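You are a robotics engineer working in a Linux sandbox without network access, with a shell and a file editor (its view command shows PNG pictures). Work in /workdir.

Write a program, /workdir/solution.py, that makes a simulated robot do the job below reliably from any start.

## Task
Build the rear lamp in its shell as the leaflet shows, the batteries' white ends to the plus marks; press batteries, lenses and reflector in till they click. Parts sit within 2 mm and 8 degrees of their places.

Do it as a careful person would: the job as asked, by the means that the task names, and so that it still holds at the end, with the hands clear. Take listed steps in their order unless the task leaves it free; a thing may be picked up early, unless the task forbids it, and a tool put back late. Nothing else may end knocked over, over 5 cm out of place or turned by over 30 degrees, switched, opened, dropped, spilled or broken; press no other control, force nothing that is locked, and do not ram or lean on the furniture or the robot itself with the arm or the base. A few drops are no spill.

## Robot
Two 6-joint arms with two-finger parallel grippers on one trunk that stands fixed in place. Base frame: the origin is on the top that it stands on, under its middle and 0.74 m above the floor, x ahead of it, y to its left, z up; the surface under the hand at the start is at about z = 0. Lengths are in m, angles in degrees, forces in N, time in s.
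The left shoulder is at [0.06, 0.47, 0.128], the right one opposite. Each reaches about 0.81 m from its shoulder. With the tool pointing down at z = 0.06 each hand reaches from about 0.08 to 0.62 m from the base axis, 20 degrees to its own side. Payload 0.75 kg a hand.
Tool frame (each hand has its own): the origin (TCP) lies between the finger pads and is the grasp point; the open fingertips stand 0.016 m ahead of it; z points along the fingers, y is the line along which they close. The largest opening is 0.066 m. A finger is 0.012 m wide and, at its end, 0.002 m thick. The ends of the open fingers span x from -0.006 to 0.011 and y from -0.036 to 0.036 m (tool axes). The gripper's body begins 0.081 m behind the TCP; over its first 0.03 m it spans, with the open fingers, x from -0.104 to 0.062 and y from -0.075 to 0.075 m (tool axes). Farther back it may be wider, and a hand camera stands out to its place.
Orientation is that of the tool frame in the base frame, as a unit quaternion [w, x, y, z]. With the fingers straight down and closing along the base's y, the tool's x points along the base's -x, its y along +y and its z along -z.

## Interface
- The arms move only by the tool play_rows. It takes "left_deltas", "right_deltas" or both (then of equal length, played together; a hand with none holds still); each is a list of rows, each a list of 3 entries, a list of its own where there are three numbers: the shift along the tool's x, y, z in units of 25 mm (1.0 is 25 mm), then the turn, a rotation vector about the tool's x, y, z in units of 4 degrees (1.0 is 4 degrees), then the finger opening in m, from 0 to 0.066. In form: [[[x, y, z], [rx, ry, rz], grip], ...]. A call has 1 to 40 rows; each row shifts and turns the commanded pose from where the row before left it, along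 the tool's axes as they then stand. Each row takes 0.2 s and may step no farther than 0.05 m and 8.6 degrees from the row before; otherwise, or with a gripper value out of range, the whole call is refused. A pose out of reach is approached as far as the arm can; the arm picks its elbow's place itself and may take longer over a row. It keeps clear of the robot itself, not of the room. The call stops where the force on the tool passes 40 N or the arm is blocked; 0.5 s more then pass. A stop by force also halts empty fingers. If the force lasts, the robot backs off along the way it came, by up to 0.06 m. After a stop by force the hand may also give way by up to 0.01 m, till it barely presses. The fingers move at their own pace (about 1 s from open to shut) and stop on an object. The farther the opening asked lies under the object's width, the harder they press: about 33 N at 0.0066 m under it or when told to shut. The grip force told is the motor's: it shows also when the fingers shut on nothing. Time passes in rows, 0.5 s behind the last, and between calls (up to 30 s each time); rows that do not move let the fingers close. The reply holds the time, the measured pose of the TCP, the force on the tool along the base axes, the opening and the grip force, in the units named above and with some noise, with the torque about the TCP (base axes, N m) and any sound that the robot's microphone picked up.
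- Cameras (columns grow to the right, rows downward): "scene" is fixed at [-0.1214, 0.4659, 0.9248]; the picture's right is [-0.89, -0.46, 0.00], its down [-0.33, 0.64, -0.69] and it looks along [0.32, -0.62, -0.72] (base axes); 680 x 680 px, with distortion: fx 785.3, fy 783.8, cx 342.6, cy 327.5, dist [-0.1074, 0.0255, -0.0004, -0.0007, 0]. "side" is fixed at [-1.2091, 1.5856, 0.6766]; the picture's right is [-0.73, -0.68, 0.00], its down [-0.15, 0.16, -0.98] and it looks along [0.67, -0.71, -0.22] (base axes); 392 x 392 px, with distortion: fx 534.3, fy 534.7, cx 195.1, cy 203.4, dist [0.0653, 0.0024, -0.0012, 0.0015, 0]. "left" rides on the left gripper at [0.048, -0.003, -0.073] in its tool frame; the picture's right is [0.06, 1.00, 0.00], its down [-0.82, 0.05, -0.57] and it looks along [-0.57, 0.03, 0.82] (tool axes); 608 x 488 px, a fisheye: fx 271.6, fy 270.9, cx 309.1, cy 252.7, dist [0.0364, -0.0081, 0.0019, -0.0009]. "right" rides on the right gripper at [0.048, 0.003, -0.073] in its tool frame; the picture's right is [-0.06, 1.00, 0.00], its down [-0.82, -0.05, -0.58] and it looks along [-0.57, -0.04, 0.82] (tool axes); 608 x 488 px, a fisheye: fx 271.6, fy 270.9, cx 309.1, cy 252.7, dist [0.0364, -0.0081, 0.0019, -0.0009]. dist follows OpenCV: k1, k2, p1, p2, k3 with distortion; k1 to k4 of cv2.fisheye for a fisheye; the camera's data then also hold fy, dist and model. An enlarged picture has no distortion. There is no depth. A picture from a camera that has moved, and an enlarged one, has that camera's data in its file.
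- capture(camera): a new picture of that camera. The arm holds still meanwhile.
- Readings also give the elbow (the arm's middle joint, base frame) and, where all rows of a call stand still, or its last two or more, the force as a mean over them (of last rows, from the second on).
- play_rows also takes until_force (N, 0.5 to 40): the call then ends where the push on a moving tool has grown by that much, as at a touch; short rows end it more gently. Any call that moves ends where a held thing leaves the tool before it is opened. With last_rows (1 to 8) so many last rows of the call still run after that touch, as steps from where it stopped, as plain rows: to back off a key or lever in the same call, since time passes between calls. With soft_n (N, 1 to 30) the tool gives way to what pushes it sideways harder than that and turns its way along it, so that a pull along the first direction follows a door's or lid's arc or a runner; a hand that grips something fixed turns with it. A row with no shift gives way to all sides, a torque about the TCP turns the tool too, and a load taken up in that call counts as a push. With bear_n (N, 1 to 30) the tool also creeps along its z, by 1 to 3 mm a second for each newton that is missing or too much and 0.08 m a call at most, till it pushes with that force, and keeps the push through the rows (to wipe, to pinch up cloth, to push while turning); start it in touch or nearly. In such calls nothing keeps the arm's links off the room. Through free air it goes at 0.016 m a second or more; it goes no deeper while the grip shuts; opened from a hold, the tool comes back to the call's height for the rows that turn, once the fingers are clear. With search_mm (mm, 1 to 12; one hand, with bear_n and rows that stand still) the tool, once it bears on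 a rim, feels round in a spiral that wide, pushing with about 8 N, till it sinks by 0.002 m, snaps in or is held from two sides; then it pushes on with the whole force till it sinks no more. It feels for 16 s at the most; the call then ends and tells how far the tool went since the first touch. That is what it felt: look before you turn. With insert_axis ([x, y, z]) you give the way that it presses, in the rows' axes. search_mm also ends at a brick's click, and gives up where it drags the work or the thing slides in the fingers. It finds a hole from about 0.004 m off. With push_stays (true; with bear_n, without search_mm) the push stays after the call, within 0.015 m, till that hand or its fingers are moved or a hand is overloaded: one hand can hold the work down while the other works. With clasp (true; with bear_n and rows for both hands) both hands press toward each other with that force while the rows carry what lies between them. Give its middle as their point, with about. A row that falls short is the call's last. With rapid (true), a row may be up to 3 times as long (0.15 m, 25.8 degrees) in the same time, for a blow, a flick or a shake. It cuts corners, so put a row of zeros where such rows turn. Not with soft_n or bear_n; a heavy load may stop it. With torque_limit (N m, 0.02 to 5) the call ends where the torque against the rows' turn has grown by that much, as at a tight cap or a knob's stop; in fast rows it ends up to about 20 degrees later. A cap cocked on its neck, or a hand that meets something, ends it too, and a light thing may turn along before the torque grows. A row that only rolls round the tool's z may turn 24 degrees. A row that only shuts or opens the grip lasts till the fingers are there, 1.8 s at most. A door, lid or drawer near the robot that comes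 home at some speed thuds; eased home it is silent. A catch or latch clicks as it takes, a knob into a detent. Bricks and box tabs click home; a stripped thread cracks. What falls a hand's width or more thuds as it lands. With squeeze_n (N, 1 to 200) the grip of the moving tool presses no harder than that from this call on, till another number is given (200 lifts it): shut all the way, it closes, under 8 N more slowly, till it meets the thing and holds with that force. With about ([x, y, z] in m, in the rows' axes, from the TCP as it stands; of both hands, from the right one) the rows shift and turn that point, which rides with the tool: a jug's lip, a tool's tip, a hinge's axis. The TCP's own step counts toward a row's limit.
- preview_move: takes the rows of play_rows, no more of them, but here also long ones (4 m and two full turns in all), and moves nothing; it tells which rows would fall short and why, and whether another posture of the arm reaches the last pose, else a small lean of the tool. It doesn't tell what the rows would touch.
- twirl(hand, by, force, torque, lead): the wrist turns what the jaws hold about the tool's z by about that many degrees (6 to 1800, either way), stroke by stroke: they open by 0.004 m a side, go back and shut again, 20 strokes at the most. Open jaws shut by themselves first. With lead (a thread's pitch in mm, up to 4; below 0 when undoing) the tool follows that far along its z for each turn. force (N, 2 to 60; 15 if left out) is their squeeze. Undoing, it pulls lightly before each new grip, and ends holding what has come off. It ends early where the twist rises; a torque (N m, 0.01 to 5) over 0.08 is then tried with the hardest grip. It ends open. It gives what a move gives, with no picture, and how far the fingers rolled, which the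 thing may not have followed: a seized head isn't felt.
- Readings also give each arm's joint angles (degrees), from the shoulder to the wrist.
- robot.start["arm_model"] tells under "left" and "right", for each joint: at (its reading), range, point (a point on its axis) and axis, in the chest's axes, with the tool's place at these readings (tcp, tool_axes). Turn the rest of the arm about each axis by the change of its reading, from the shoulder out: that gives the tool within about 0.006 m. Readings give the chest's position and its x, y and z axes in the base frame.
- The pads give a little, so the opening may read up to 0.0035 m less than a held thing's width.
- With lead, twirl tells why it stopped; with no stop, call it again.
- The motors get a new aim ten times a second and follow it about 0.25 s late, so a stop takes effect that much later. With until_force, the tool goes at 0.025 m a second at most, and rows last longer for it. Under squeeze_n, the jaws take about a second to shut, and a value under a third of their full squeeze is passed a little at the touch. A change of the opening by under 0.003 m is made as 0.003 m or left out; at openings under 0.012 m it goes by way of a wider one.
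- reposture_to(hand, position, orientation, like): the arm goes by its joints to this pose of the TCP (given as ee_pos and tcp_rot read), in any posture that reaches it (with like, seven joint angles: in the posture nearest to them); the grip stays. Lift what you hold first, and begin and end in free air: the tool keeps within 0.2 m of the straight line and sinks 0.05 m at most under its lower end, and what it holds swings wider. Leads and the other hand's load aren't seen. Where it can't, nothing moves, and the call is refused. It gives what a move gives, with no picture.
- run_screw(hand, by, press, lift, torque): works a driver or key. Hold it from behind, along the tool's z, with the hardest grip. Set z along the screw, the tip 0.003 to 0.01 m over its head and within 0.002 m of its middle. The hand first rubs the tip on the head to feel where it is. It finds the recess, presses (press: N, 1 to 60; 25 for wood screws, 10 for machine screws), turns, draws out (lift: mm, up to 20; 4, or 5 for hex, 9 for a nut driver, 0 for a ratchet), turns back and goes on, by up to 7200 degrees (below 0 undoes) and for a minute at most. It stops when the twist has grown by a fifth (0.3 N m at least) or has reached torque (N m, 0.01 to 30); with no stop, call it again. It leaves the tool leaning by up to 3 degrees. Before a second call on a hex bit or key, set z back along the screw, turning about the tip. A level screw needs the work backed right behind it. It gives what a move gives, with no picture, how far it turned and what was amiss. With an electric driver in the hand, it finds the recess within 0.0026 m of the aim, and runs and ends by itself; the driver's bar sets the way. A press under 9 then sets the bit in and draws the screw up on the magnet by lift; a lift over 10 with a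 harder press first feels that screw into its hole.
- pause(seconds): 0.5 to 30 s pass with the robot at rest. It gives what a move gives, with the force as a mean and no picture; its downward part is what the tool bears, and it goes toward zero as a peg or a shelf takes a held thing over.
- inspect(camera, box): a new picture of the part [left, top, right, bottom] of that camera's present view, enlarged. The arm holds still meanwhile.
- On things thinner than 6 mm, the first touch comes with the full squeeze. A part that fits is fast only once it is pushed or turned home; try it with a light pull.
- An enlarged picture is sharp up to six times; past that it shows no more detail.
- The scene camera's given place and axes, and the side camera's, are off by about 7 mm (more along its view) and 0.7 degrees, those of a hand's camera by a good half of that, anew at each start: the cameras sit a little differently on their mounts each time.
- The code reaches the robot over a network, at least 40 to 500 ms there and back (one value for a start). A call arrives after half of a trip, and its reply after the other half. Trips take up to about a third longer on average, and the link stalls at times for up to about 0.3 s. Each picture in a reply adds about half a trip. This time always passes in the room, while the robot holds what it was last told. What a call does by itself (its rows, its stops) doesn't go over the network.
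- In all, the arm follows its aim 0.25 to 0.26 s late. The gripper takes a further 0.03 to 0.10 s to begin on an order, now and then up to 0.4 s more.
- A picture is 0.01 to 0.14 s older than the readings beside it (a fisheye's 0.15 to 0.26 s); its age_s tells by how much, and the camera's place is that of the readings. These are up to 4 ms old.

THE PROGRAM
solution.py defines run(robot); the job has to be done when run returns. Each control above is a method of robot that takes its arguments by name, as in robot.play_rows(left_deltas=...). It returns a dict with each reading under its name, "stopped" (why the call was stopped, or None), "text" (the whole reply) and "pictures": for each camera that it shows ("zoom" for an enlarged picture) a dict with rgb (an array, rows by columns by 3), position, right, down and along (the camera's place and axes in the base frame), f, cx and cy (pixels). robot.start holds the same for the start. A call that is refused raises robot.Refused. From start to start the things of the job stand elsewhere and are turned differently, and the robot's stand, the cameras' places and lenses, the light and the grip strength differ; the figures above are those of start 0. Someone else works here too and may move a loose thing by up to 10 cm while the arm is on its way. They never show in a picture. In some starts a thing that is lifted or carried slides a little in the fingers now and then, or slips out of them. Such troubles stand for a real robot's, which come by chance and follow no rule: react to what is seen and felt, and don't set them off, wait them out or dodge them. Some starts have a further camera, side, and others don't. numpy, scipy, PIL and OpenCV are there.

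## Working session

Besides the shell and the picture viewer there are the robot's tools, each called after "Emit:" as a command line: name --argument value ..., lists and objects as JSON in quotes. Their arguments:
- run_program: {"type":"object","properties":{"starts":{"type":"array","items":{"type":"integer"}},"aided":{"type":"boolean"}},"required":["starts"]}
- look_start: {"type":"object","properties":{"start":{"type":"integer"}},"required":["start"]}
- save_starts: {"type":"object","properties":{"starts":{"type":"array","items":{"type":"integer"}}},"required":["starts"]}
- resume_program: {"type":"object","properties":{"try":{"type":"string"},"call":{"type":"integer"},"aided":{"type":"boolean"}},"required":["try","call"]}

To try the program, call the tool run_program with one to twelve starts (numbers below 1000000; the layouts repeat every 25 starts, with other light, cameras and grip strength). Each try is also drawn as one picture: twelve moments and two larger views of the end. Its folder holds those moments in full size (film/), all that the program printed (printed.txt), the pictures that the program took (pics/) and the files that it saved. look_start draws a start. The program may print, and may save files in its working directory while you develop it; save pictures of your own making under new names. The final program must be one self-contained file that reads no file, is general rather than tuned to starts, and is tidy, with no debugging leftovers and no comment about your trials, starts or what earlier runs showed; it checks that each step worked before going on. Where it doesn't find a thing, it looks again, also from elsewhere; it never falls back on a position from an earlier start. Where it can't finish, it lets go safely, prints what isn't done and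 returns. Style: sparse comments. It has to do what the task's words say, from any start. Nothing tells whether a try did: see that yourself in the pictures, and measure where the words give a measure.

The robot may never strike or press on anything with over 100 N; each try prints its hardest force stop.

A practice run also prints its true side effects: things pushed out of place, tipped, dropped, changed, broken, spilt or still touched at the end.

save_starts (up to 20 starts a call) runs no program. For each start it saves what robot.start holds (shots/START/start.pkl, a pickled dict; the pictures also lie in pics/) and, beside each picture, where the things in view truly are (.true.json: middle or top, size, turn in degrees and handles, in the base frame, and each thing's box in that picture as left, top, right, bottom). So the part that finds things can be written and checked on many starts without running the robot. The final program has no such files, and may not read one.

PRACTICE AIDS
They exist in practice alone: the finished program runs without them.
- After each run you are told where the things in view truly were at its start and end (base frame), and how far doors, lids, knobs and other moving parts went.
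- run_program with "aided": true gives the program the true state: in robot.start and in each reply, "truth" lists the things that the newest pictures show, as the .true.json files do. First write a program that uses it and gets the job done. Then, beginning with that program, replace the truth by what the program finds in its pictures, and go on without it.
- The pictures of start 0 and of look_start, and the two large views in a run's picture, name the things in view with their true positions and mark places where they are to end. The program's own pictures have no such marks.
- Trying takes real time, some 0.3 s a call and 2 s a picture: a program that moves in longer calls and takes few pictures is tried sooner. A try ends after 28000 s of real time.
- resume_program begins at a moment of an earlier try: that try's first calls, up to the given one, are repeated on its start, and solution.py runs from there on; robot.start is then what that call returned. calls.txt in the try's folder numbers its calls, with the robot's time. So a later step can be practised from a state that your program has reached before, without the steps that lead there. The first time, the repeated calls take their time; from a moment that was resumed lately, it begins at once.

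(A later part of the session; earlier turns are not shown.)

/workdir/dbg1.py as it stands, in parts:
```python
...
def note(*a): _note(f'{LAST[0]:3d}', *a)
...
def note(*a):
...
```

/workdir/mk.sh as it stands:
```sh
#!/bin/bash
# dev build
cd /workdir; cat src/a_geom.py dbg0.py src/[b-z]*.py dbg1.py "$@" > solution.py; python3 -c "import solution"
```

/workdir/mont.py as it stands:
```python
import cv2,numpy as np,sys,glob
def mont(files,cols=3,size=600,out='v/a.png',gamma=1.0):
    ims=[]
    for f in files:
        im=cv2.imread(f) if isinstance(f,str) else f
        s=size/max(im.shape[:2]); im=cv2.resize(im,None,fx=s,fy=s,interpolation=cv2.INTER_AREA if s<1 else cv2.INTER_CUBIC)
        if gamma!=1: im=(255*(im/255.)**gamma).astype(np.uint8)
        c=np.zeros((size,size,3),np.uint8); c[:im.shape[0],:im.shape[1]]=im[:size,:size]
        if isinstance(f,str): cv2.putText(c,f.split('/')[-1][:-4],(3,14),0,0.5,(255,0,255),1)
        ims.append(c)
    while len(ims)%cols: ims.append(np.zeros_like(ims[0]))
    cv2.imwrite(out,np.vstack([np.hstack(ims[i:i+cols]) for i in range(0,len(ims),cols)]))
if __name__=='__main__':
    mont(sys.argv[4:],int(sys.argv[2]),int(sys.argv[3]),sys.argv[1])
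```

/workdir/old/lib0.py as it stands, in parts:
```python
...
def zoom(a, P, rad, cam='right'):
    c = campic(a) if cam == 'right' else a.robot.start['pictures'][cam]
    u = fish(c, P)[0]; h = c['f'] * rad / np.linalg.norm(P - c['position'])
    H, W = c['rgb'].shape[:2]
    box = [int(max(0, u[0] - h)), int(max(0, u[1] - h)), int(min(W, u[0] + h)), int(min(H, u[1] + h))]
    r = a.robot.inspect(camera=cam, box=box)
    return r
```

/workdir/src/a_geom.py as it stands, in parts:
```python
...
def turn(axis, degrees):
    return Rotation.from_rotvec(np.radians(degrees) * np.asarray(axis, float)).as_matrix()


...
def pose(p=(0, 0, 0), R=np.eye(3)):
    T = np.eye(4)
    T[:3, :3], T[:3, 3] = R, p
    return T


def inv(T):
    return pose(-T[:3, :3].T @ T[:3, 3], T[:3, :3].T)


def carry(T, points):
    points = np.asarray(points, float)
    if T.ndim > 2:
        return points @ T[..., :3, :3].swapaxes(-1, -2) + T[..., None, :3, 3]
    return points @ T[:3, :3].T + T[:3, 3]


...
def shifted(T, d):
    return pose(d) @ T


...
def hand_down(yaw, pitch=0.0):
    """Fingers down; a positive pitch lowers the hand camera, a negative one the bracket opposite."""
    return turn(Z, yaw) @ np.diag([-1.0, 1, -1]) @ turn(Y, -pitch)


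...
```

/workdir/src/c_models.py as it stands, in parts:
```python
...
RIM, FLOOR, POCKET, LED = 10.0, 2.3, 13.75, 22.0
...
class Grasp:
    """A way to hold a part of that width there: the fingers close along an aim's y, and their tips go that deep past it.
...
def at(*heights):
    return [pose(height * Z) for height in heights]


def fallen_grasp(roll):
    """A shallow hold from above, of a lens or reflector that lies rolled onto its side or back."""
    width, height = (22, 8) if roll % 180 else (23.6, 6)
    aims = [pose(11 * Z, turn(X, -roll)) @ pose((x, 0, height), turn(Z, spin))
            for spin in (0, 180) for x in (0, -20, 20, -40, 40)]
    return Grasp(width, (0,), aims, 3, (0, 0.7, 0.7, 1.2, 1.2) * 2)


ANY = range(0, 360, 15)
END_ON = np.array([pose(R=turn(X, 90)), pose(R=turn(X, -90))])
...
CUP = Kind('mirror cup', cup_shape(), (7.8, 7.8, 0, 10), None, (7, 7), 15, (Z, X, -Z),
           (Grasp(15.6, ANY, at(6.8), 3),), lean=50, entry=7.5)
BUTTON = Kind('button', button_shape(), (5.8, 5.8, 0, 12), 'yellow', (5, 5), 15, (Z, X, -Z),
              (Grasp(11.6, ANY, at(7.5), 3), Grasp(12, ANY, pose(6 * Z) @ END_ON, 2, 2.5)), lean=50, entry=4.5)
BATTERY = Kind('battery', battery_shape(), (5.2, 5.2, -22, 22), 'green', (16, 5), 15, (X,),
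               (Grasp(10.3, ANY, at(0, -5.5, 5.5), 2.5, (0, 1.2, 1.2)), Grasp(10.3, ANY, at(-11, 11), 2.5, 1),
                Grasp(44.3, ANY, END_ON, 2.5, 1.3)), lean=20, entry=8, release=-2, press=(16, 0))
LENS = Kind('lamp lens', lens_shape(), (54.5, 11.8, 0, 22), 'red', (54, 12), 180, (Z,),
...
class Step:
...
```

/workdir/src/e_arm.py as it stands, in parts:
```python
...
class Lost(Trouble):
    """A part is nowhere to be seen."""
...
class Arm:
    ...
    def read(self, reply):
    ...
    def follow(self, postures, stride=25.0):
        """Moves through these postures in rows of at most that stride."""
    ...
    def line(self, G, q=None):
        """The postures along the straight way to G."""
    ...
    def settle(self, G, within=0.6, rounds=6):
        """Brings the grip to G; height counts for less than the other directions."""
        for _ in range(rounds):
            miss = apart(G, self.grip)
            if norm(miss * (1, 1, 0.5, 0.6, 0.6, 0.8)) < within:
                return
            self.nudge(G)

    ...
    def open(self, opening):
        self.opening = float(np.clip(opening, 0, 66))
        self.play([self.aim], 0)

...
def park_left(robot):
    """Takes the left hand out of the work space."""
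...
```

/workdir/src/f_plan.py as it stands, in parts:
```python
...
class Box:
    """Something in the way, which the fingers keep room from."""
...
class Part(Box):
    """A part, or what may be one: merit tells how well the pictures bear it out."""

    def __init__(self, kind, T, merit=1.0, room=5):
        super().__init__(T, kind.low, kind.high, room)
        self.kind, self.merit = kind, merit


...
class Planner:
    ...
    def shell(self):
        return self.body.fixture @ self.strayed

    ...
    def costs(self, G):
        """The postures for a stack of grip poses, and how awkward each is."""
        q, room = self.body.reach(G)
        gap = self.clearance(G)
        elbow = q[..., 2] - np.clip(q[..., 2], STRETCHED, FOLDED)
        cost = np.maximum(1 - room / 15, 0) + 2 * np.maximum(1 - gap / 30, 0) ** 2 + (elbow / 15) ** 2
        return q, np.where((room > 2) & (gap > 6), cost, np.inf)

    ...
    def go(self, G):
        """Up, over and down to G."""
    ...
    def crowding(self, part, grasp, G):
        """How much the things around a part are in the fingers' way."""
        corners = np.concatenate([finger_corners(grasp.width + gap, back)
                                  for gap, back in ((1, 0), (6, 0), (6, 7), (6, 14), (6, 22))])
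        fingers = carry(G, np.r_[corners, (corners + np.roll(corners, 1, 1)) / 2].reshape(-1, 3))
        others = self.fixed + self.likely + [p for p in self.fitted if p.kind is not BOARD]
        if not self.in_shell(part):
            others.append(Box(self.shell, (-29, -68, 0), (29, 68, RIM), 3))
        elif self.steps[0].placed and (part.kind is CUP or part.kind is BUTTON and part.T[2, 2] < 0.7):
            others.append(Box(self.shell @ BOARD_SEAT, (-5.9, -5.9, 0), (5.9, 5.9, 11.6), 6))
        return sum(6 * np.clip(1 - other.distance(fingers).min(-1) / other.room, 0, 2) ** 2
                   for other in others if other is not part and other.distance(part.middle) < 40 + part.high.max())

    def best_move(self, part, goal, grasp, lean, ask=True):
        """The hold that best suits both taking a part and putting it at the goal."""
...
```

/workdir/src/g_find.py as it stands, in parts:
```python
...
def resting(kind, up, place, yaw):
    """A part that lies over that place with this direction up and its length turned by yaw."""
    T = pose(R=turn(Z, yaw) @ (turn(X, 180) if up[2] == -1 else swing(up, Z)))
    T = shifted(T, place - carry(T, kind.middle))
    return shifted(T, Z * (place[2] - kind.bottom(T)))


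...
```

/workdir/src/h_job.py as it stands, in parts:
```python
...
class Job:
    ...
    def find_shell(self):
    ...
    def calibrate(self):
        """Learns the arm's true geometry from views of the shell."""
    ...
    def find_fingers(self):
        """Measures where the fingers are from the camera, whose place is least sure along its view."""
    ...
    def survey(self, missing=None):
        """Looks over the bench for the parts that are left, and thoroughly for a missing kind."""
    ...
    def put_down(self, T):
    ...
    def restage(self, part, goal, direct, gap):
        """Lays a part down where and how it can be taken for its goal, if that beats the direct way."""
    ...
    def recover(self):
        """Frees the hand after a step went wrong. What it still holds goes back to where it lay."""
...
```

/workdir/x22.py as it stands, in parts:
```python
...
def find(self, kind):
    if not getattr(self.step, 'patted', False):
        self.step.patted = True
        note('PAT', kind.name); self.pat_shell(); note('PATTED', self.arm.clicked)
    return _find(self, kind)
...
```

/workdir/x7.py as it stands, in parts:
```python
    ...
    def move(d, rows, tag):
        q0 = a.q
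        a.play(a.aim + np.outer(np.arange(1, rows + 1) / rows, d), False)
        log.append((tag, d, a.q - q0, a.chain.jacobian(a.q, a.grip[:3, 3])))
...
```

View /workdir/v/a.png

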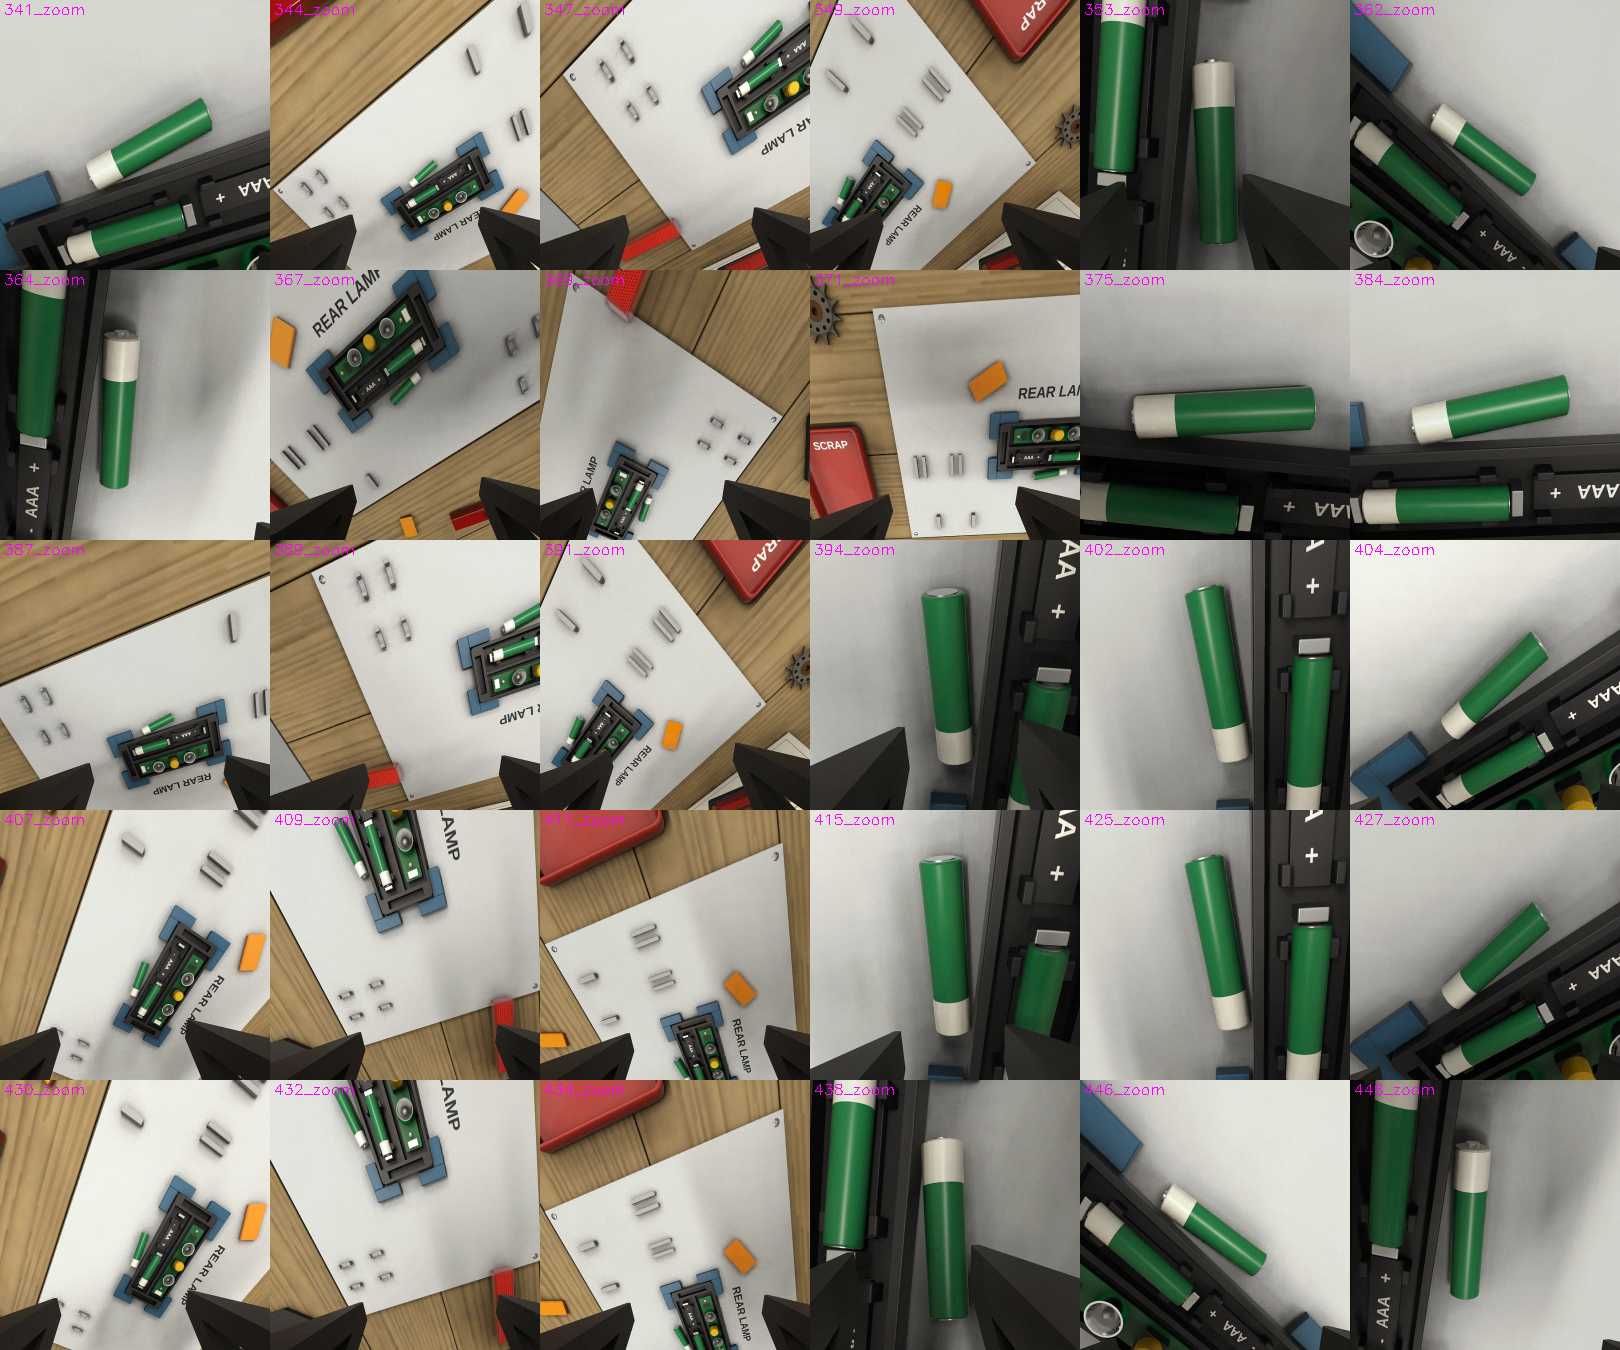

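```bash
cd /workdir; python3 - <<'E'
import glob
pics=sorted(int(p.split('/')[-1].split('_')[0]) for p in glob.glob('runs/081_start259/pics/*zoom.png'))
calls=[l.split() for l in open('runs/081_start259/calls.txt') if 'inspect' in l]
print(len(pics),len(calls)); print([(p,c[0]) for p,c in zip(pics,calls) if 295<p<400])
def sub(f, a, b):
    s = open(f).read(); assert s.count(a) == 1, (f, a, s.count(a)); open(f, 'w').write(s.replace(a, b))
sub('src/c_models.py', '''def fallen_grasp(roll):''', '''def aside(aims, shift):
    """Aims that are off centre either way, for a part that lies against something."""
    return [pose(side * shift) @ aim for aim in aims for side in (-1, 1)]


def fallen_grasp(roll):''')
sub('src/c_models.py', '''                Grasp(44.3, ANY, END_ON, 2.5, 1.3)), lean=20, entry=8, release=-2, press=(16, 0))''',
'''                Grasp(44.3, ANY, END_ON, 2.5, 1.3), Grasp(44.3, ANY, aside(END_ON, 3 * X), 2.5, 2),
                Grasp(10.3, ANY, aside(at(-16, 0, 16), 2.5 * Y), 2.5, 2.3)), lean=20, entry=8, release=-2, press=(16, 0))''')
sub('src/f_plan.py', "others.append(Box(self.shell, (-29, -68, 0), (29, 68, RIM), 3))", "others.append(Box(self.shell, (-29, -68, -RIM), (29, 68, RIM), 3))")
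sub('src/f_plan.py', "other.room, 0, 2) ** 2", "other.room, 0, 3) ** 2")
E
grep -n "^PITCHES\|^X, Y\|^Y\b" src/*.py
cat > x23.py <<'E'


_build, _run = Job.build, run
def build(self):
    self.find_shell(); self.calibrate(); self.find_fingers()
    for step in self.steps[:5]: step.placed = step.sure = True
    self.find_shell = self.calibrate = self.find_fingers = lambda: None
    _build(self)
Job.build = build
Job.left = property(lambda self: [s for s in self.steps[:6] if not s.sure])
_take = Job.take
def take(self, part, move, gap):
    note('TAKE', part.kind.name, part.kind.grasps.index(move.grasp) if move.grasp in part.kind.grasps else -1, 'cost', move.cost, 'at', carry(inv(self.plan.shell), part.middle), 'grip', (inv(self.plan.shell) @ part.T @ move.hold)[:3, 1:].T.ravel())
    _take(self, part, move, gap)
Job.take = take
def run(robot):
    robot.start['pictures'] = robot.capture(camera='right')['pictures']
    _run(robot)
E
./mk.sh x23.py
```

```text
154 154
[(296, '258'), (297, '259'), (312, '273'), (314, '275'), (317, '277'), (320, '280'), (322, '282'), (324, '284'), (326, '286'), (328, '288'), (331, '290'), (333, '292'), (335, '294'), (337, '296'), (339, '298'), (341, '300'), (344, '303'), (347, '305'), (349, '307'), (353, '310'), (362, '319'), (364, '321'), (367, '324'), (369, '326'), (371, '328'), (375, '331'), (384, '339'), (387, '342'), (389, '344'), (391, '346'), (394, '348')]
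src/a_geom.py:18:X, Y, Z = np.eye(3)
src/a_geom.py:47:PITCHES = np.arange(-180, 180, 5)
```

Emit:
resume_program --try "081_start259" --call 284

```text
start 259: the program ran to its end; ended at 789 s after 135 calls; force stops 0; side effects: none; picture: runs/082_start259/film.png
truly, at the start (base frame, m): circuit board middle [0.328, -0.042, 0.016], turned 18.0 degrees; mirror cup middle [0.231, -0.223, 0.009], turned 35.0 degrees; mirror cup middle [0.139, -0.028, 0.005], turned 45.0 degrees; lamp button middle [0.158, -0.191, 0.006], turned 143.0 degrees; battery middle [0.238, -0.288, 0.009], turned -71.0 degrees; side lens middle [0.403, -0.125, 0.007], turned -151.0 degrees; battery middle [0.277, -0.369, 0.009], turned -82.0 degrees; side lens middle [0.123, -0.112, 0.003], turned -107.0 degrees; lamp lens middle [0.086, -0.235, 0.011], turned 81.0 degrees; reflector middle [0.41, -0.462, 0.013], turned 85.0 degrees; new jockey wheel middle [0.238, 0.355, 0.015], turned -90.0 degrees; cage plate middle [0.44, 0.222, 0.014], turned -90.0 degrees; new jockey wheel middle [0.238, 0.27, 0.015], turned -90.0 degrees; leaflet middle [0.629, 0.25, 0.133], turned -90.0 degrees; lamp shell middle [0.33, -0.21, 0.012], turned -90.0 degrees; folded orange t-shirt middle [0.122, -0.713, 0.052], turned -180.0 degrees
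truly, at the end (base frame, m): circuit board middle [0.344, -0.21, 0.018], turned -90.0 degrees; mirror cup middle [0.345, -0.188, 0.019], turned 5.0 degrees; mirror cup middle [0.345, -0.232, 0.019], turned 29.0 degrees; lamp button middle [0.344, -0.21, 0.027], turned 7.0 degrees; battery middle [0.317, -0.185, 0.016], turned -90.0 degrees; side lens middle [0.403, -0.125, 0.007], turned -151.0 degrees; battery middle [0.317, -0.234, 0.017], turned -90.0 degrees; side lens middle [0.123, -0.112, 0.003], turned -107.0 degrees; lamp lens middle [0.086, -0.235, 0.011], turned 81.0 degrees; reflector middle [0.41, -0.462, 0.013], turned 85.0 degrees; lamp shell middle [0.33, -0.21, 0.012], turned -90.0 degrees; leaflet middle [0.616, -0.218, 0.133], turned -92.0 degrees; scrap tray middle [0.295, 0.082, 0.011], turned -90.0 degrees; worn jockey wheel middle [0.47, 0.053, 0.003], turned -90.0 degrees; new jockey wheel middle [0.238, 0.355, 0.015], turned -90.0 degrees; cage plate middle [0.44, 0.222, 0.014], turned -90.0 degrees
The rear lamp is built.
```

```bash
cd /workdir; cp old/final5.py solution.py; grep  "TAKE\|TROUBLE\| at \|width\|restage\|battery \[\|snap" runs/082_start259/log.txt | grep -v saw | cut -c1-150 | head -50
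```

```text
 19 battery [ 294.44 -225.31    8.39] cost 14.11 tilt 25.83
 19   restage 4.72 0.05
 19 TAKE battery 3 cost 4.72 at [-37.82  -8.26   4.  ] grip [  0.15  -0.99   0.03   0.26   0.01  -0.96 -40.13  -8.67   1.57]
 20   at [-1.1   0.6  -2.23  0.11  0.04  0.09] [0.6 1.6 4.1]
 20   at [-0.74  0.65 -0.39  0.04  0.02  0.24] [0.8 1.6 3.9]
 20   width 43.30 33.00 [-0.06 -0.66  0.31 -0.22  0.16 -0.21]
 31 battery [ 242.83 -182.29    8.84] cost 0.05 tilt 1.55
 31 TAKE battery 0 cost 0.05 at [-90.    34.09   3.94] grip [ -0.01   1.    -0.01  -0.02  -0.01  -1.   -90.05  34.07   1.44]
 32   at [ 0.35 -0.55 -1.21 -0.01  0.06 -0.  ] [0.3 1.8 2.2]
 32   at [ 0.09 -0.02 -0.02  0.03  0.05 -0.13] [0.4 1.9 2.4]
 32   width 9.20 33.10 [ 0.24  0.1   0.2  -0.12 -0.22 -0.29]
 37    REPLY ['heard: snap'] None
```

```bash
cd /workdir; python3 - <<'E'
def sub(f, a, b):
    s = open(f).read(); assert s.count(a) == 1, (f, a, s.count(a)); open(f, 'w').write(s.replace(a, b))
sub('src/c_models.py', "(Grasp(15.6, ANY, at(6.8), 3),), lean=50", "(Grasp(15.6, ANY, at(6.8), 3), Grasp(10, ANY, pose(5 * Z) @ END_ON, 2, 2.5)), lean=50")
sub('src/c_models.py', "Grasp(12, ANY, pose(6 * Z) @ END_ON, 2, 2.5)), lean=50, entry=4.5)",
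    "Grasp(12, ANY, pose(6 * Z) @ END_ON, 2, 2.5),\n               Grasp(12, ANY, aside(pose(6 * Z) @ END_ON, 2.5 * X), 2, 3)), lean=50, entry=4.5)")
E
grep -n "def resting" -A8 src/*.py
cat > x24.py <<'E'


CASES = [(BATTERY, (-29, 0), 0), (BATTERY, (-29, 20), 0), (BATTERY, (29, -12), 180), (BATTERY, (-41, 62), 0), (BATTERY, (0, -80), 90), (BATTERY, (-29, -32), 0),
         (CUP, (-29, 0), 0), (CUP, (29, 10), 180), (BUTTON, (-29, 0), 0), (BUTTON, (29, -15), 180)]
_take = Job.take
def take(self, part, move, gap):
    note('TAKE', part.kind.name, part.kind.grasps.index(move.grasp) if move.grasp in part.kind.grasps else -1, 'cost', move.cost, 'at', carry(inv(self.plan.shell), part.middle), 'axis', (inv(self.plan.shell) @ part.T)[:3, 2], 'grip', (inv(self.plan.shell) @ part.T @ move.hold)[:3, 2:].T.ravel())
    _take(self, part, move, gap)
Job.take = take
def build(self):
    park_left(self.robot); self.find_shell(); self.calibrate(); self.find_fingers(); self.survey()
    arm, plan, last = self.arm, self.plan, {}
    fixed = list(plan.fixed)
    for kind, (x, y), way in CASES:
        plan.fixed = list(fixed)
        step = self.step = Step(kind, next(s for s in self.steps if s.kind is kind).seat)
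        d, r = turn(Z, way) @ X, kind.high[0]
        spot = np.r_[x, y, 0] - d * (r + 24)
        try:
            for _ in range(3):
                part = self.find(kind)
                Ts = [resting(kind, X, carry(plan.shell, spot), yaw) for yaw in range(0, 360, 5)]
                Ts = [T for T in Ts if abs(T[:3, 2] @ plan.shell[:3, :3] @ d) < 0.05]
                move = min((plan.best_move(part, T, kind.grasps[0], 50) for T in Ts), key=lambda m: m.cost)
                if np.isfinite(move.cost): break
                self.restage(part, plan.shell @ step.seat, np.inf, 7)
            self.take(part, move, 7); self.put_down(move.end)
            yaw = min((way, way + 180), key=lambda a: plan.costs(plan.shell @ pose(spot + 30 * Z, hand_down(a)))[1])
            G = lambda s, z: plan.shell @ pose(spot + s * d + z * Z, hand_down(yaw))
            arm.opening = 22 if kind is BATTERY else 2
            plan.loose = [p for p in plan.loose if p is not part]
            plan.go(G(-r - 14, 20)); arm.follow(arm.line(G(-r - 14, 2)), 3); arm.settle(G(-r - 14, 2), 1)
            arm.follow(arm.line(G(24 - r - 6.5 - (8 if y == -32 else 0), 2)), 1.2)
            arm.follow(arm.line(G(8 - r - 6, 4)), 3); arm.follow(arm.line(G(8 - r - 6, 40)), 6)
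            plan.loose.append(Part(kind, shifted(part.T, 24 * plan.shell[:3, :3] @ d), 3))
        except Trouble as t:
            note('SETUP FAILED', t); self.recover(); continue
        note('CASE', kind.name, x, y)
        done = False
        for k in range(6):
            try:
                part = self.find(kind)
                goal = plan.shell @ step.seat
                cost = plan.best_move(part, goal, kind.grasps[0], kind.lean).cost
                note('DIRECT', cost)
                if not (cost > (5.5 if k == 0 else 7) and self.restage(part, goal, cost, 7)):
                    move = plan.best_move(part, goal, kind.grasps[0], kind.lean)
                    self.take(part, move, 7)
                    spots = self.plan.shell @ pose((-85, 20, 0))
                    self.put_down(shifted(part.T, (spots[:3, 3] - part.middle) * (1, 1, 0)))
                done = True
                break
            except Trouble as t:
                note('TROUBLE', t); self.recover()
        print(kind.name, x, y, 'ok' if done else 'FAILED', k)
    raise Lost('probe')
Job.build = build
E
./mk.sh x24.py
```

```text
src/g_find.py:154:def resting(kind, up, place, yaw):
src/g_find.py-155-    """A part that lies over that place with this direction up and its length turned by yaw."""
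src/g_find.py-156-    T = pose(R=turn(Z, yaw) @ (turn(X, 180) if up[2] == -1 else swing(up, Z)))
src/g_find.py-157-    T = shifted(T, place - carry(T, kind.middle))
src/g_find.py-158-    return shifted(T, Z * (place[2] - kind.bottom(T)))
src/g_find.py-159-
src/g_find.py-160-
src/g_find.py-161-def lying_doubt(kind, T, shift, tilt, yaw):
src/g_find.py-162-    """The doubt about a part that lies on the table; it tilts about its top, which is best seen."""
```

Emit:
run_program --starts '[284,280]' --aided true

```text
start 284: the program ran to its end; ended at 2649 s after 835 calls; force stops 4, the hardest at 45 N; side effects: none; picture: runs/083_start284/film.png
truly, at the start (base frame, m): circuit board middle [0.328, -0.042, 0.016], turned 18.0 degrees; mirror cup middle [0.232, -0.223, 0.009], turned 35.0 degrees; mirror cup middle [0.139, -0.028, 0.005], turned 45.0 degrees; lamp button middle [0.158, -0.191, 0.006], turned 143.0 degrees; battery middle [0.238, -0.288, 0.009], turned -71.0 degrees; side lens middle [0.403, -0.125, 0.007], turned -151.0 degrees; battery middle [0.277, -0.369, 0.009], turned -82.0 degrees; side lens middle [0.123, -0.112, 0.003], turned -107.0 degrees; lamp lens middle [0.086, -0.235, 0.011], turned 81.0 degrees; reflector middle [0.41, -0.462, 0.013], turned 85.0 degrees; new jockey wheel middle [0.238, 0.355, 0.015], turned -90.0 degrees; cage plate middle [0.44, 0.222, 0.014], turned -90.0 degrees; new jockey wheel middle [0.238, 0.27, 0.015], turned -90.0 degrees; lamp shell middle [0.33, -0.21, 0.012], turned -90.0 degrees; leaflet middle [0.629, 0.25, 0.133], turned -90.0 degrees; thumb nut middle [0.277, 0.188, 0.013], turned -90.0 degrees
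truly, at the end (base frame, m): circuit board middle [0.328, -0.042, 0.016], turned 18.0 degrees; mirror cup middle [0.368, -0.202, 0.011], turned 0.0 degrees; mirror cup middle [0.293, -0.2, 0.011], turned 180.0 degrees; lamp button middle [0.241, -0.174, 0.01], turned 10.0 degrees; battery middle [0.238, -0.288, 0.009], turned -71.0 degrees; side lens middle [0.403, -0.125, 0.007], turned -151.0 degrees; battery middle [0.277, -0.369, 0.009], turned -82.0 degrees; side lens middle [0.123, -0.112, 0.003], turned -107.0 degrees; lamp lens middle [0.086, -0.235, 0.011], turned 81.0 degrees; reflector middle [0.41, -0.462, 0.013], turned 85.0 degrees; lamp shell middle [0.33, -0.21, 0.012], turned -90.0 degrees; new jockey wheel middle [0.238, 0.355, 0.015], turned -90.0 degrees; leaflet middle [0.616, -0.218, 0.133], turned -92.0 degrees; cage plate middle [0.44, 0.222, 0.014], turned -90.0 degrees; new jockey wheel middle [0.238, 0.27, 0.015], turned -90.0 degrees; scrap tray middle [0.295, 0.082, 0.011], turned -90.0 degrees
mirror cup -29 0 ok 0
mirror cup 29 10 FAILED 5
button -29 0 ok 2
button 29 -15 ok 0
Stopped: probe. Not fitted: circuit board, mirror cup, mirror cup, button, battery, battery, lamp lens, reflector, side lens, side lens.

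start 280: the program ran to its end; ended at 4228 s after 1211 calls; force stops 0; side effects: none; picture: runs/083_start280/film.png
truly, at the start (base frame, m): circuit board middle [0.229, -0.167, 0.01], turned -24.0 degrees; mirror cup middle [0.135, -0.376, 0.005], turned 42.0 degrees; mirror cup middle [0.354, -0.359, 0.009], turned 85.0 degrees; lamp button middle [0.425, -0.157, 0.01], turned 107.0 degrees; battery middle [0.239, -0.281, 0.009], turned -68.0 degrees; side lens middle [0.094, -0.117, 0.003], turned 32.0 degrees; battery middle [0.279, -0.346, 0.009], turned -88.0 degrees; side lens middle [0.4, -0.33, 0.007], turned 157.0 degrees; lamp lens middle [0.373, -0.044, 0.015], turned -53.0 degrees; reflector middle [0.394, -0.442, 0.014], turned 56.0 degrees; lamp shell middle [0.33, -0.21, 0.012], turned -90.0 degrees; new jockey wheel middle [0.238, 0.355, 0.015], turned -90.0 degrees; cage plate middle [0.44, 0.222, 0.014], turned -90.0 degrees; new jockey wheel middle [0.238, 0.27, 0.015], turned -90.0 degrees; leaflet middle [0.629, 0.25, 0.133], turned -90.0 degrees; leaflet middle [0.61, -0.262, 0.133], turned -91.0 degrees
truly, at the end (base frame, m): circuit board middle [0.217, -0.165, 0.01], turned -27.0 degrees; mirror cup middle [0.288, -0.221, 0.011], turned -63.0 degrees; mirror cup middle [0.367, -0.199, 0.011], turned 90.0 degrees; lamp button middle [0.238, -0.292, 0.01], turned -150.0 degrees; battery middle [0.295, -0.187, 0.009], turned 91.0 degrees; side lens middle [0.094, -0.117, 0.003], turned 32.0 degrees; battery middle [0.279, -0.346, 0.009], turned -88.0 degrees; side lens middle [0.4, -0.33, 0.007], turned 157.0 degrees; lamp lens middle [0.373, -0.044, 0.015], turned -53.0 degrees; reflector middle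 [0.394, -0.442, 0.014], turned 56.0 degrees; lamp shell middle [0.33, -0.21, 0.012], turned -90.0 degrees; new jockey wheel middle [0.238, 0.355, 0.015], turned -90.0 degrees; leaflet middle [0.61, -0.262, 0.133], turned -91.0 degrees; scrap tray middle [0.295, 0.082, 0.011], turned -90.0 degrees; worn jockey wheel middle [0.47, 0.053, 0.003], turned -90.0 degrees; cage plate middle [0.44, 0.222, 0.014], turned -90.0 degrees
battery -29 0 ok 0
battery -29 20 FAILED 5
mirror cup -29 0 ok 0
mirror cup 29 10 FAILED 5
button -29 0 ok 4
button 29 -15 ok 0
Stopped: probe. Not fitted: circuit board, mirror cup, mirror cup, button, battery, battery, lamp lens, reflector, side lens, side lens.
```

```bash
cd /workdir; cp old/final5.py solution.py; for r in runs/083_start*; do awk '/CASE/{f=1} f&&/CASE|TAKE|TROUBLE|DIRECT|SETUP/{print} /TAKE/{if(f) n++}' $r/log.txt | cut -c1-165 | awk '/CASE/{c=0} /DIRECT/{c=1; d=$3; next} /TAKE/{if(c) print d, $0; c=0; next} {print}'; echo; done
```

```text
 22 CASE battery -29 0
38.05  23 TAKE battery 3 cost 4.93 at [-34.12   1.32   4.32] axis [-0.   -1.    0.05] grip [  0.26  -0.05  -0.96 -36.47   1.21   1.91]
 31 CASE battery -29 20
38.67  34 TAKE battery 3 cost 14.64 at [-33.91  20.81   4.7 ] axis [-0.    1.    0.04] grip [ -0.     0.04  -1.   -34.69  20.8    5.1 ]
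 35 TROUBLE something is in the way of the fingers
46.56  37 TAKE battery 4 cost 26.08 at [-33.35  21.02   3.04] axis [-0.01  1.    0.07] grip [ -0.     0.07  -1.   -36.04  37.13   1.72]
 38 TROUBLE something is in the way of the fingers
36.44  40 TAKE battery 4 cost 20.81 at [-34.3   20.67   4.83] axis [-0.02  1.    0.02] grip [ -0.     0.02  -1.   -36.8   20.69   2.33]
 41 TROUBLE something is in the way of the fingers
46.86  42 TAKE battery 3 cost 19.18 at [-33.71  20.71   5.  ] axis [-0.    1.    0.06] grip [  0.17   0.06  -0.98 -35.87  20.76   4.04]
 43 TROUBLE something is in the way of the fingers
42.70  46 TAKE battery 4 cost 28.34 at [-34.25  21.59   2.18] axis [0.01 0.99 0.11] grip [  0.26   0.01  -0.97 -36.23   5.81  -2.58]
 47 TROUBLE something is in the way of the fingers
44.37  48 TAKE battery 4 cost 30.81 at [-34.07  21.07   5.6 ] axis [-0.    1.    0.06] grip [ -0.     0.06  -1.   -36.58  37.19   4.1 ]
 49 TROUBLE something is in the way of the fingers
 51 SETUP FAILED something is in the way of the fingers
 55 SETUP FAILED something is in the way of the fingers
 58 SETUP FAILED the fingers missed the battery
 62 SETUP FAILED the fingers missed the battery
 70 CASE mirror cup -29 0
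0.00  72 TAKE mirror cup 0 cost 0.00 at [  24.69 -148.83    4.92] axis [-0.  0.  1.] grip [   0.     -0.     -1.     24.7  -148.83    3.72]
 79 CASE mirror cup 29 10
inf 107 TAKE mirror cup 0 cost 0.19 at [ 62.81 -31.     5.02] axis [ 0.   -0.97 -0.25] grip [ -0.01   0.17  -0.99  62.78 -32.23   1.61]
108 TROUBLE the mirror cup has gone
inf 140 TAKE mirror cup 0 cost 0.46 at [ 59.91 -30.69   4.57] axis [ 0.   -0.97 -0.25] grip [ -0.     0.17  -0.99  59.91 -31.94   1.16]
141 TROUBLE the mirror cup has gone
inf 172 TAKE mirror cup 0 cost 0.54 at [ 62.75 -30.56   4.53] axis [ 0.   -0.97 -0.25] grip [ -0.01   0.17  -0.99  62.72 -31.8    1.12]
173 TROUBLE the mirror cup has gone
inf 204 TAKE mirror cup 0 cost 0.04 at [60.54 36.7   1.05] axis [ 0.99 -0.   -0.14] grip [-0.05  0.   -1.   62.17 36.7  -2.2 ]
205 TROUBLE the mirror cup has gone
4.73 239 TAKE mirror cup 0 cost 4.73 at [60.02 37.35  0.87] axis [ 0.98 -0.    0.21] grip [-0.47  0.   -0.88 60.38 37.36 -1.4 ]
240 TROUBLE the mirror cup has gone
4.74 275 TAKE mirror cup 0 cost 4.74 at [60.04 37.42  0.76] axis [ 0.98 -0.    0.21] grip [-0.47  0.   -0.88 60.4  37.42 -1.51]
276 TROUBLE the mirror cup has gone
280 CASE button -29 0
19.80 282 TAKE button 2 cost 7.85 at [-44.48   3.36   6.01] axis [ 0.02 -1.    0.01] grip [  0.09  -0.01  -1.   -46.81   3.29   4.02]
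283 TROUBLE something is in the way of the fingers
20.88 284 TAKE button 2 cost 11.81 at [-44.73   3.51   5.38] axis [ 0.04 -1.    0.02] grip [  0.21  -0.01  -0.98 -46.81   3.4    3.34]
285 TROUBLE something is in the way of the fingers
21.13 286 TAKE button 2 cost 14.57 at [-44.91   3.65   4.81] axis [ 0.03 -1.   -0.  ] grip [  0.73   0.02  -0.69 -44.77   3.66   5.56]
287 TROUBLE something is in the way of the fingers
23.03 289 TAKE button 0 cost 16.67 at [-44.62   3.85   5.51] axis [ 0.04 -1.   -0.08] grip [ -0.26   0.06  -0.96 -45.33   2.54   2.51]
290 TROUBLE something is in the way of the fingers
21.27 292 TAKE button 2 cost 16.07 at [-50.28   3.84   5.17] axis [ 0.02 -1.    0.  ] grip [  0.5    0.01  -0.87 -51.69   3.8    2.79]
300 CASE button 29 -15
51.20 304 TAKE button 2 cost 6.38 at [ 34.87 -15.6    5.71] axis [ 0.01 -1.   -0.02] grip [ -0.16   0.02  -0.99  36.96 -15.55   4.42]

 38 CASE mirror cup -29 0
0.00  40 TAKE mirror cup 0 cost 0.00 at [-98.69 -12.89   4.61] axis [-0. -0.  1.] grip [  0.     0.    -1.   -98.69 -12.88   3.41]
 47 CASE mirror cup 29 10
 78 TROUBLE the mirror cup is out of reach
inf 115 TAKE mirror cup 0 cost 15.51 at [-22.95 124.1    6.17] axis [ 0.    0.98 -0.2 ] grip [ -0.    -0.52  -0.85 -22.95 124.29   3.25]
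116 TROUBLE the mirror cup has gone
inf 144 TAKE mirror cup 0 cost 0.04 at [61.15 38.27  1.84] axis [ 0.99  0.   -0.14] grip [-0.05 -0.   -1.   62.78 38.26 -1.4 ]
145 TROUBLE the mirror cup has gone
3.60 182 TAKE mirror cup 0 cost 3.60 at [59.7  37.94  1.58] axis [0.94 0.   0.33] grip [-0.43  0.03 -0.9  60.1  38.04 -0.53]
183 TROUBLE the mirror cup has gone
10.42 217 TAKE mirror cup 0 cost 0.04 at [59.52 30.24  1.54] axis [-0.99 -0.01 -0.14] grip [ 0.05 -0.   -1.   57.9  30.22 -1.71]
218 TROUBLE the mirror cup has gone
220 TROUBLE nowhere to look from
224 CASE button -29 0
5.70 226 TAKE button 0 cost 0.11 at [-47.45   6.45  -1.25] axis [0.97 0.11 0.22] grip [  0.14   0.01  -0.99 -45.59   6.65  -3.89]
227 TROUBLE the button has gone
4.49 232 TAKE button 0 cost 4.49 at [-49.07   4.27   5.2 ] axis [-0.1   0.99  0.01] grip [  0.08  -0.7   -0.71 -48.99   3.67   3.66]
233 TROUBLE something is in the way of the fingers
11.28 236 TAKE button 0 cost 1.29 at [-50.79   3.91   4.76] axis [-0.08  1.   -0.  ] grip [  0.03  -0.26  -0.96 -50.83   4.62   1.86]
244 CASE button 29 -15
50.89 246 TAKE button 2 cost 6.29 at [ 34.92 -16.46   5.64] axis [-0.01 -1.   -0.02] grip [ -0.08   0.02  -1.    36.92 -16.46   4.9 ]
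```

```bash
cd /workdir; grep -n "def on_bare_ground" -A12 src/g_find.py; grep -n "^def spots" -A48 src/g_find.py; grep "SETUP\|TROUBLE\|REPLY" runs/083_start284/log.txt | head -12 | cut -c1-200; R=runs/083_start280; python3 mont.py v/a.png 4 380 $(ls $R/pics/*zoom.png | sort -t/ -k4 -n | sed -n '75,78p;84,87p')
```

```text
130:def on_bare_ground(sheet, place):
131-    """A cup stands on bare ground, unlike a wheel's hub."""
132-    distance = np.where(sheet.seen, norm((sheet.points - place)[..., :2], axis=2), np.inf)
133-    near, far = (sheet.level[abs(distance - r) < 3].mean(1) for r in (14.5, 30))
134-    return max(ramp(np.median(near) - np.median(far), -0.3, -0.14), 0.2) if len(near) and len(far) else 1.0
135-
136-
137-def marks(view, T):
138-    """How plainly the front of a red part at T shows the lens's hole, and the reflector's prisms."""
139-    square_on = unit(carry(inv(T), view.camera[:3, 3]) - 22 * Z)[2]
140-    front = np.dstack(np.mgrid[-50:50:0.3, -12:12:0.3, 22:23][..., 0])
141-    uv = view.pixels(carry(inv(view.camera) @ T, front)).astype(np.float32)
142-    level = np.log(cv2.remap(view.rgb, uv, None, cv2.INTER_LINEAR) + np.float32(20))
119:def spots(sheet, kind, thorough):
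120-    """The strength, place and turn of what may be a part of this kind."""
121-    long, wide = kind.patch
122-    if kind.colour:
123-        response, yaw = sheet.match([(colour_map(sheet.level, kind.colour), patch_stencil(long, wide))], long + 9,
124-                                    range(0, 180, 6 if long > wide else 180))
125-        return sheet.peaks(response, yaw, 0.3, wide + 4, 4)
126-    response, yaw = sheet.match([(abs(slopes(sheet)), patch_stencil(long, wide))], long + 9, [0])
127-    return sheet.peaks(np.maximum(rings(sheet), response * thorough), yaw, 0.25, 8, 6)
128-
129-
130-def on_bare_ground(sheet, place):
131-    """A cup stands on bare ground, unlike a wheel's hub."""
132-    distance = np.where(sheet.seen, norm((sheet.points - place)[..., :2], axis=2), np.inf)
133-    near, far = (sheet.level[abs(distance - r) < 3].mean(1) for r in (14.5, 30))
134-    return max(ramp(np.median(near) - np.median(far), -0.3, -0.14), 0.2) if len(near) and len(far) else 1.0
135-
136-
137-def marks(view, T):
138-    """How plainly the front of a red part at T shows the lens's hole, and the reflector's prisms."""
139-    square_on = unit(carry(inv(T), view.camera[:3, 3]) - 22 * Z)[2]
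140-    front = np.dstack(np.mgrid[-50:50:0.3, -12:12:0.3, 22:23][..., 0])
141-    uv = view.pixels(carry(inv(view.camera) @ T, front)).astype(np.float32)
142-    level = np.log(cv2.remap(view.rgb, uv, None, cv2.INTER_LINEAR) + np.float32(20))
143-    u, v = 0.3 * np.mgrid[-28:29, -28:29]
144-    out, sector = np.hypot(u, v) - 6.5, heading((u, v)) // 30 % 12
145-    stencils = [np.subtract(*(mean_over((sector == k) & (abs(out - r) < 0.6)) for r in (0.7, -0.7))) for k in range(12)]
146-    ring = np.percentile([norm(cv2.filter2D(level, -1, stencil), axis=2) for stencil in stencils], 25, axis=0)[:, 33:48].max(1)
147-    hole = np.log(max(ring[159:175].max() / (np.median(ring) + 0.003) / 2.7, 1))
148-    grain = np.clip(level - cv2.GaussianBlur(level, (0, 0), 4), -0.05, 0.05)[:, 13:67, 0]
149-    power = (abs(np.fft.rfft(grain, axis=0)) ** 2).sum(1) + 1e-9
150-    prisms = 10 * max(power[39:47].sum() / power.sum() - 0.12, 0)
151-    return np.array([hole * (abs(square_on) > 0.4), prisms * (square_on > 0.4)])
152-
153-
154-def resting(kind, up, place, yaw):
155-    """A part that lies over that place with this direction up and its length turned by yaw."""
156-    T = pose(R=turn(Z, yaw) @ (turn(X, 180) if up[2] == -1 else swing(up, Z)))
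157-    T = shifted(T, place - carry(T, kind.middle))
158-    return shifted(T, Z * (place[2] - kind.bottom(T)))
159-
160-
161-def lying_doubt(kind, T, shift, tilt, yaw):
162-    """The doubt about a part that lies on the table; it tilts about its top, which is best seen."""
163-    top = kind.middle + T[2, :3] * (kind.high - kind.low) / 2
164-    doubts = doubt((shift, shift, min(shift, 3), tilt, tilt, yaw), pose(top, T[:3, :3].T))
165-    doubts[5] *= not kind.round
166-    return doubts
167-
 20    REPLY ['stopped in row 6 (right hand): the force on the tool passed its limit at 40 N (the readings are from after the stop); the commanded pose is now the measured one'] stopped in row 6 (righ
 20 SETUP FAILED the arm stopped: stopped in row 6 (right hand): the force on the tool passed its limit at 40 N (the readings are from after the stop); the commanded pose is now the measured one
 23    REPLY ['stopped in row 7 (right hand): the force on the tool passed its limit at 45 N (the readings are from after the stop); the commanded pose is now the measured one'] stopped in row 7 (righ
 23 SETUP FAILED the arm stopped: stopped in row 7 (right hand): the force on the tool passed its limit at 45 N (the readings are from after the stop); the commanded pose is now the measured one
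 26 SETUP FAILED something is in the way of the fingers
 29    REPLY ['stopped in row 6 (right hand): the force on the tool passed its limit at 40 N (the readings are from after the stop); the commanded pose is now the measured one'] stopped in row 6 (righ
 29 SETUP FAILED the arm stopped: stopped in row 6 (right hand): the force on the tool passed its limit at 40 N (the readings are from after the stop); the commanded pose is now the measured one
 32    REPLY ['stopped in row 7 (right hand): the force on the tool passed its limit at 42 N (the readings are from after the stop); the commanded pose is now the measured one'] stopped in row 7 (righ
 32 SETUP FAILED the arm stopped: stopped in row 7 (right hand): the force on the tool passed its limit at 42 N (the readings are from after the stop); the commanded pose is now the measured one
 34 SETUP FAILED something is in the way of the fingers
 78 TROUBLE the mirror cup is out of reach
116 TROUBLE the mirror cup has gone
```

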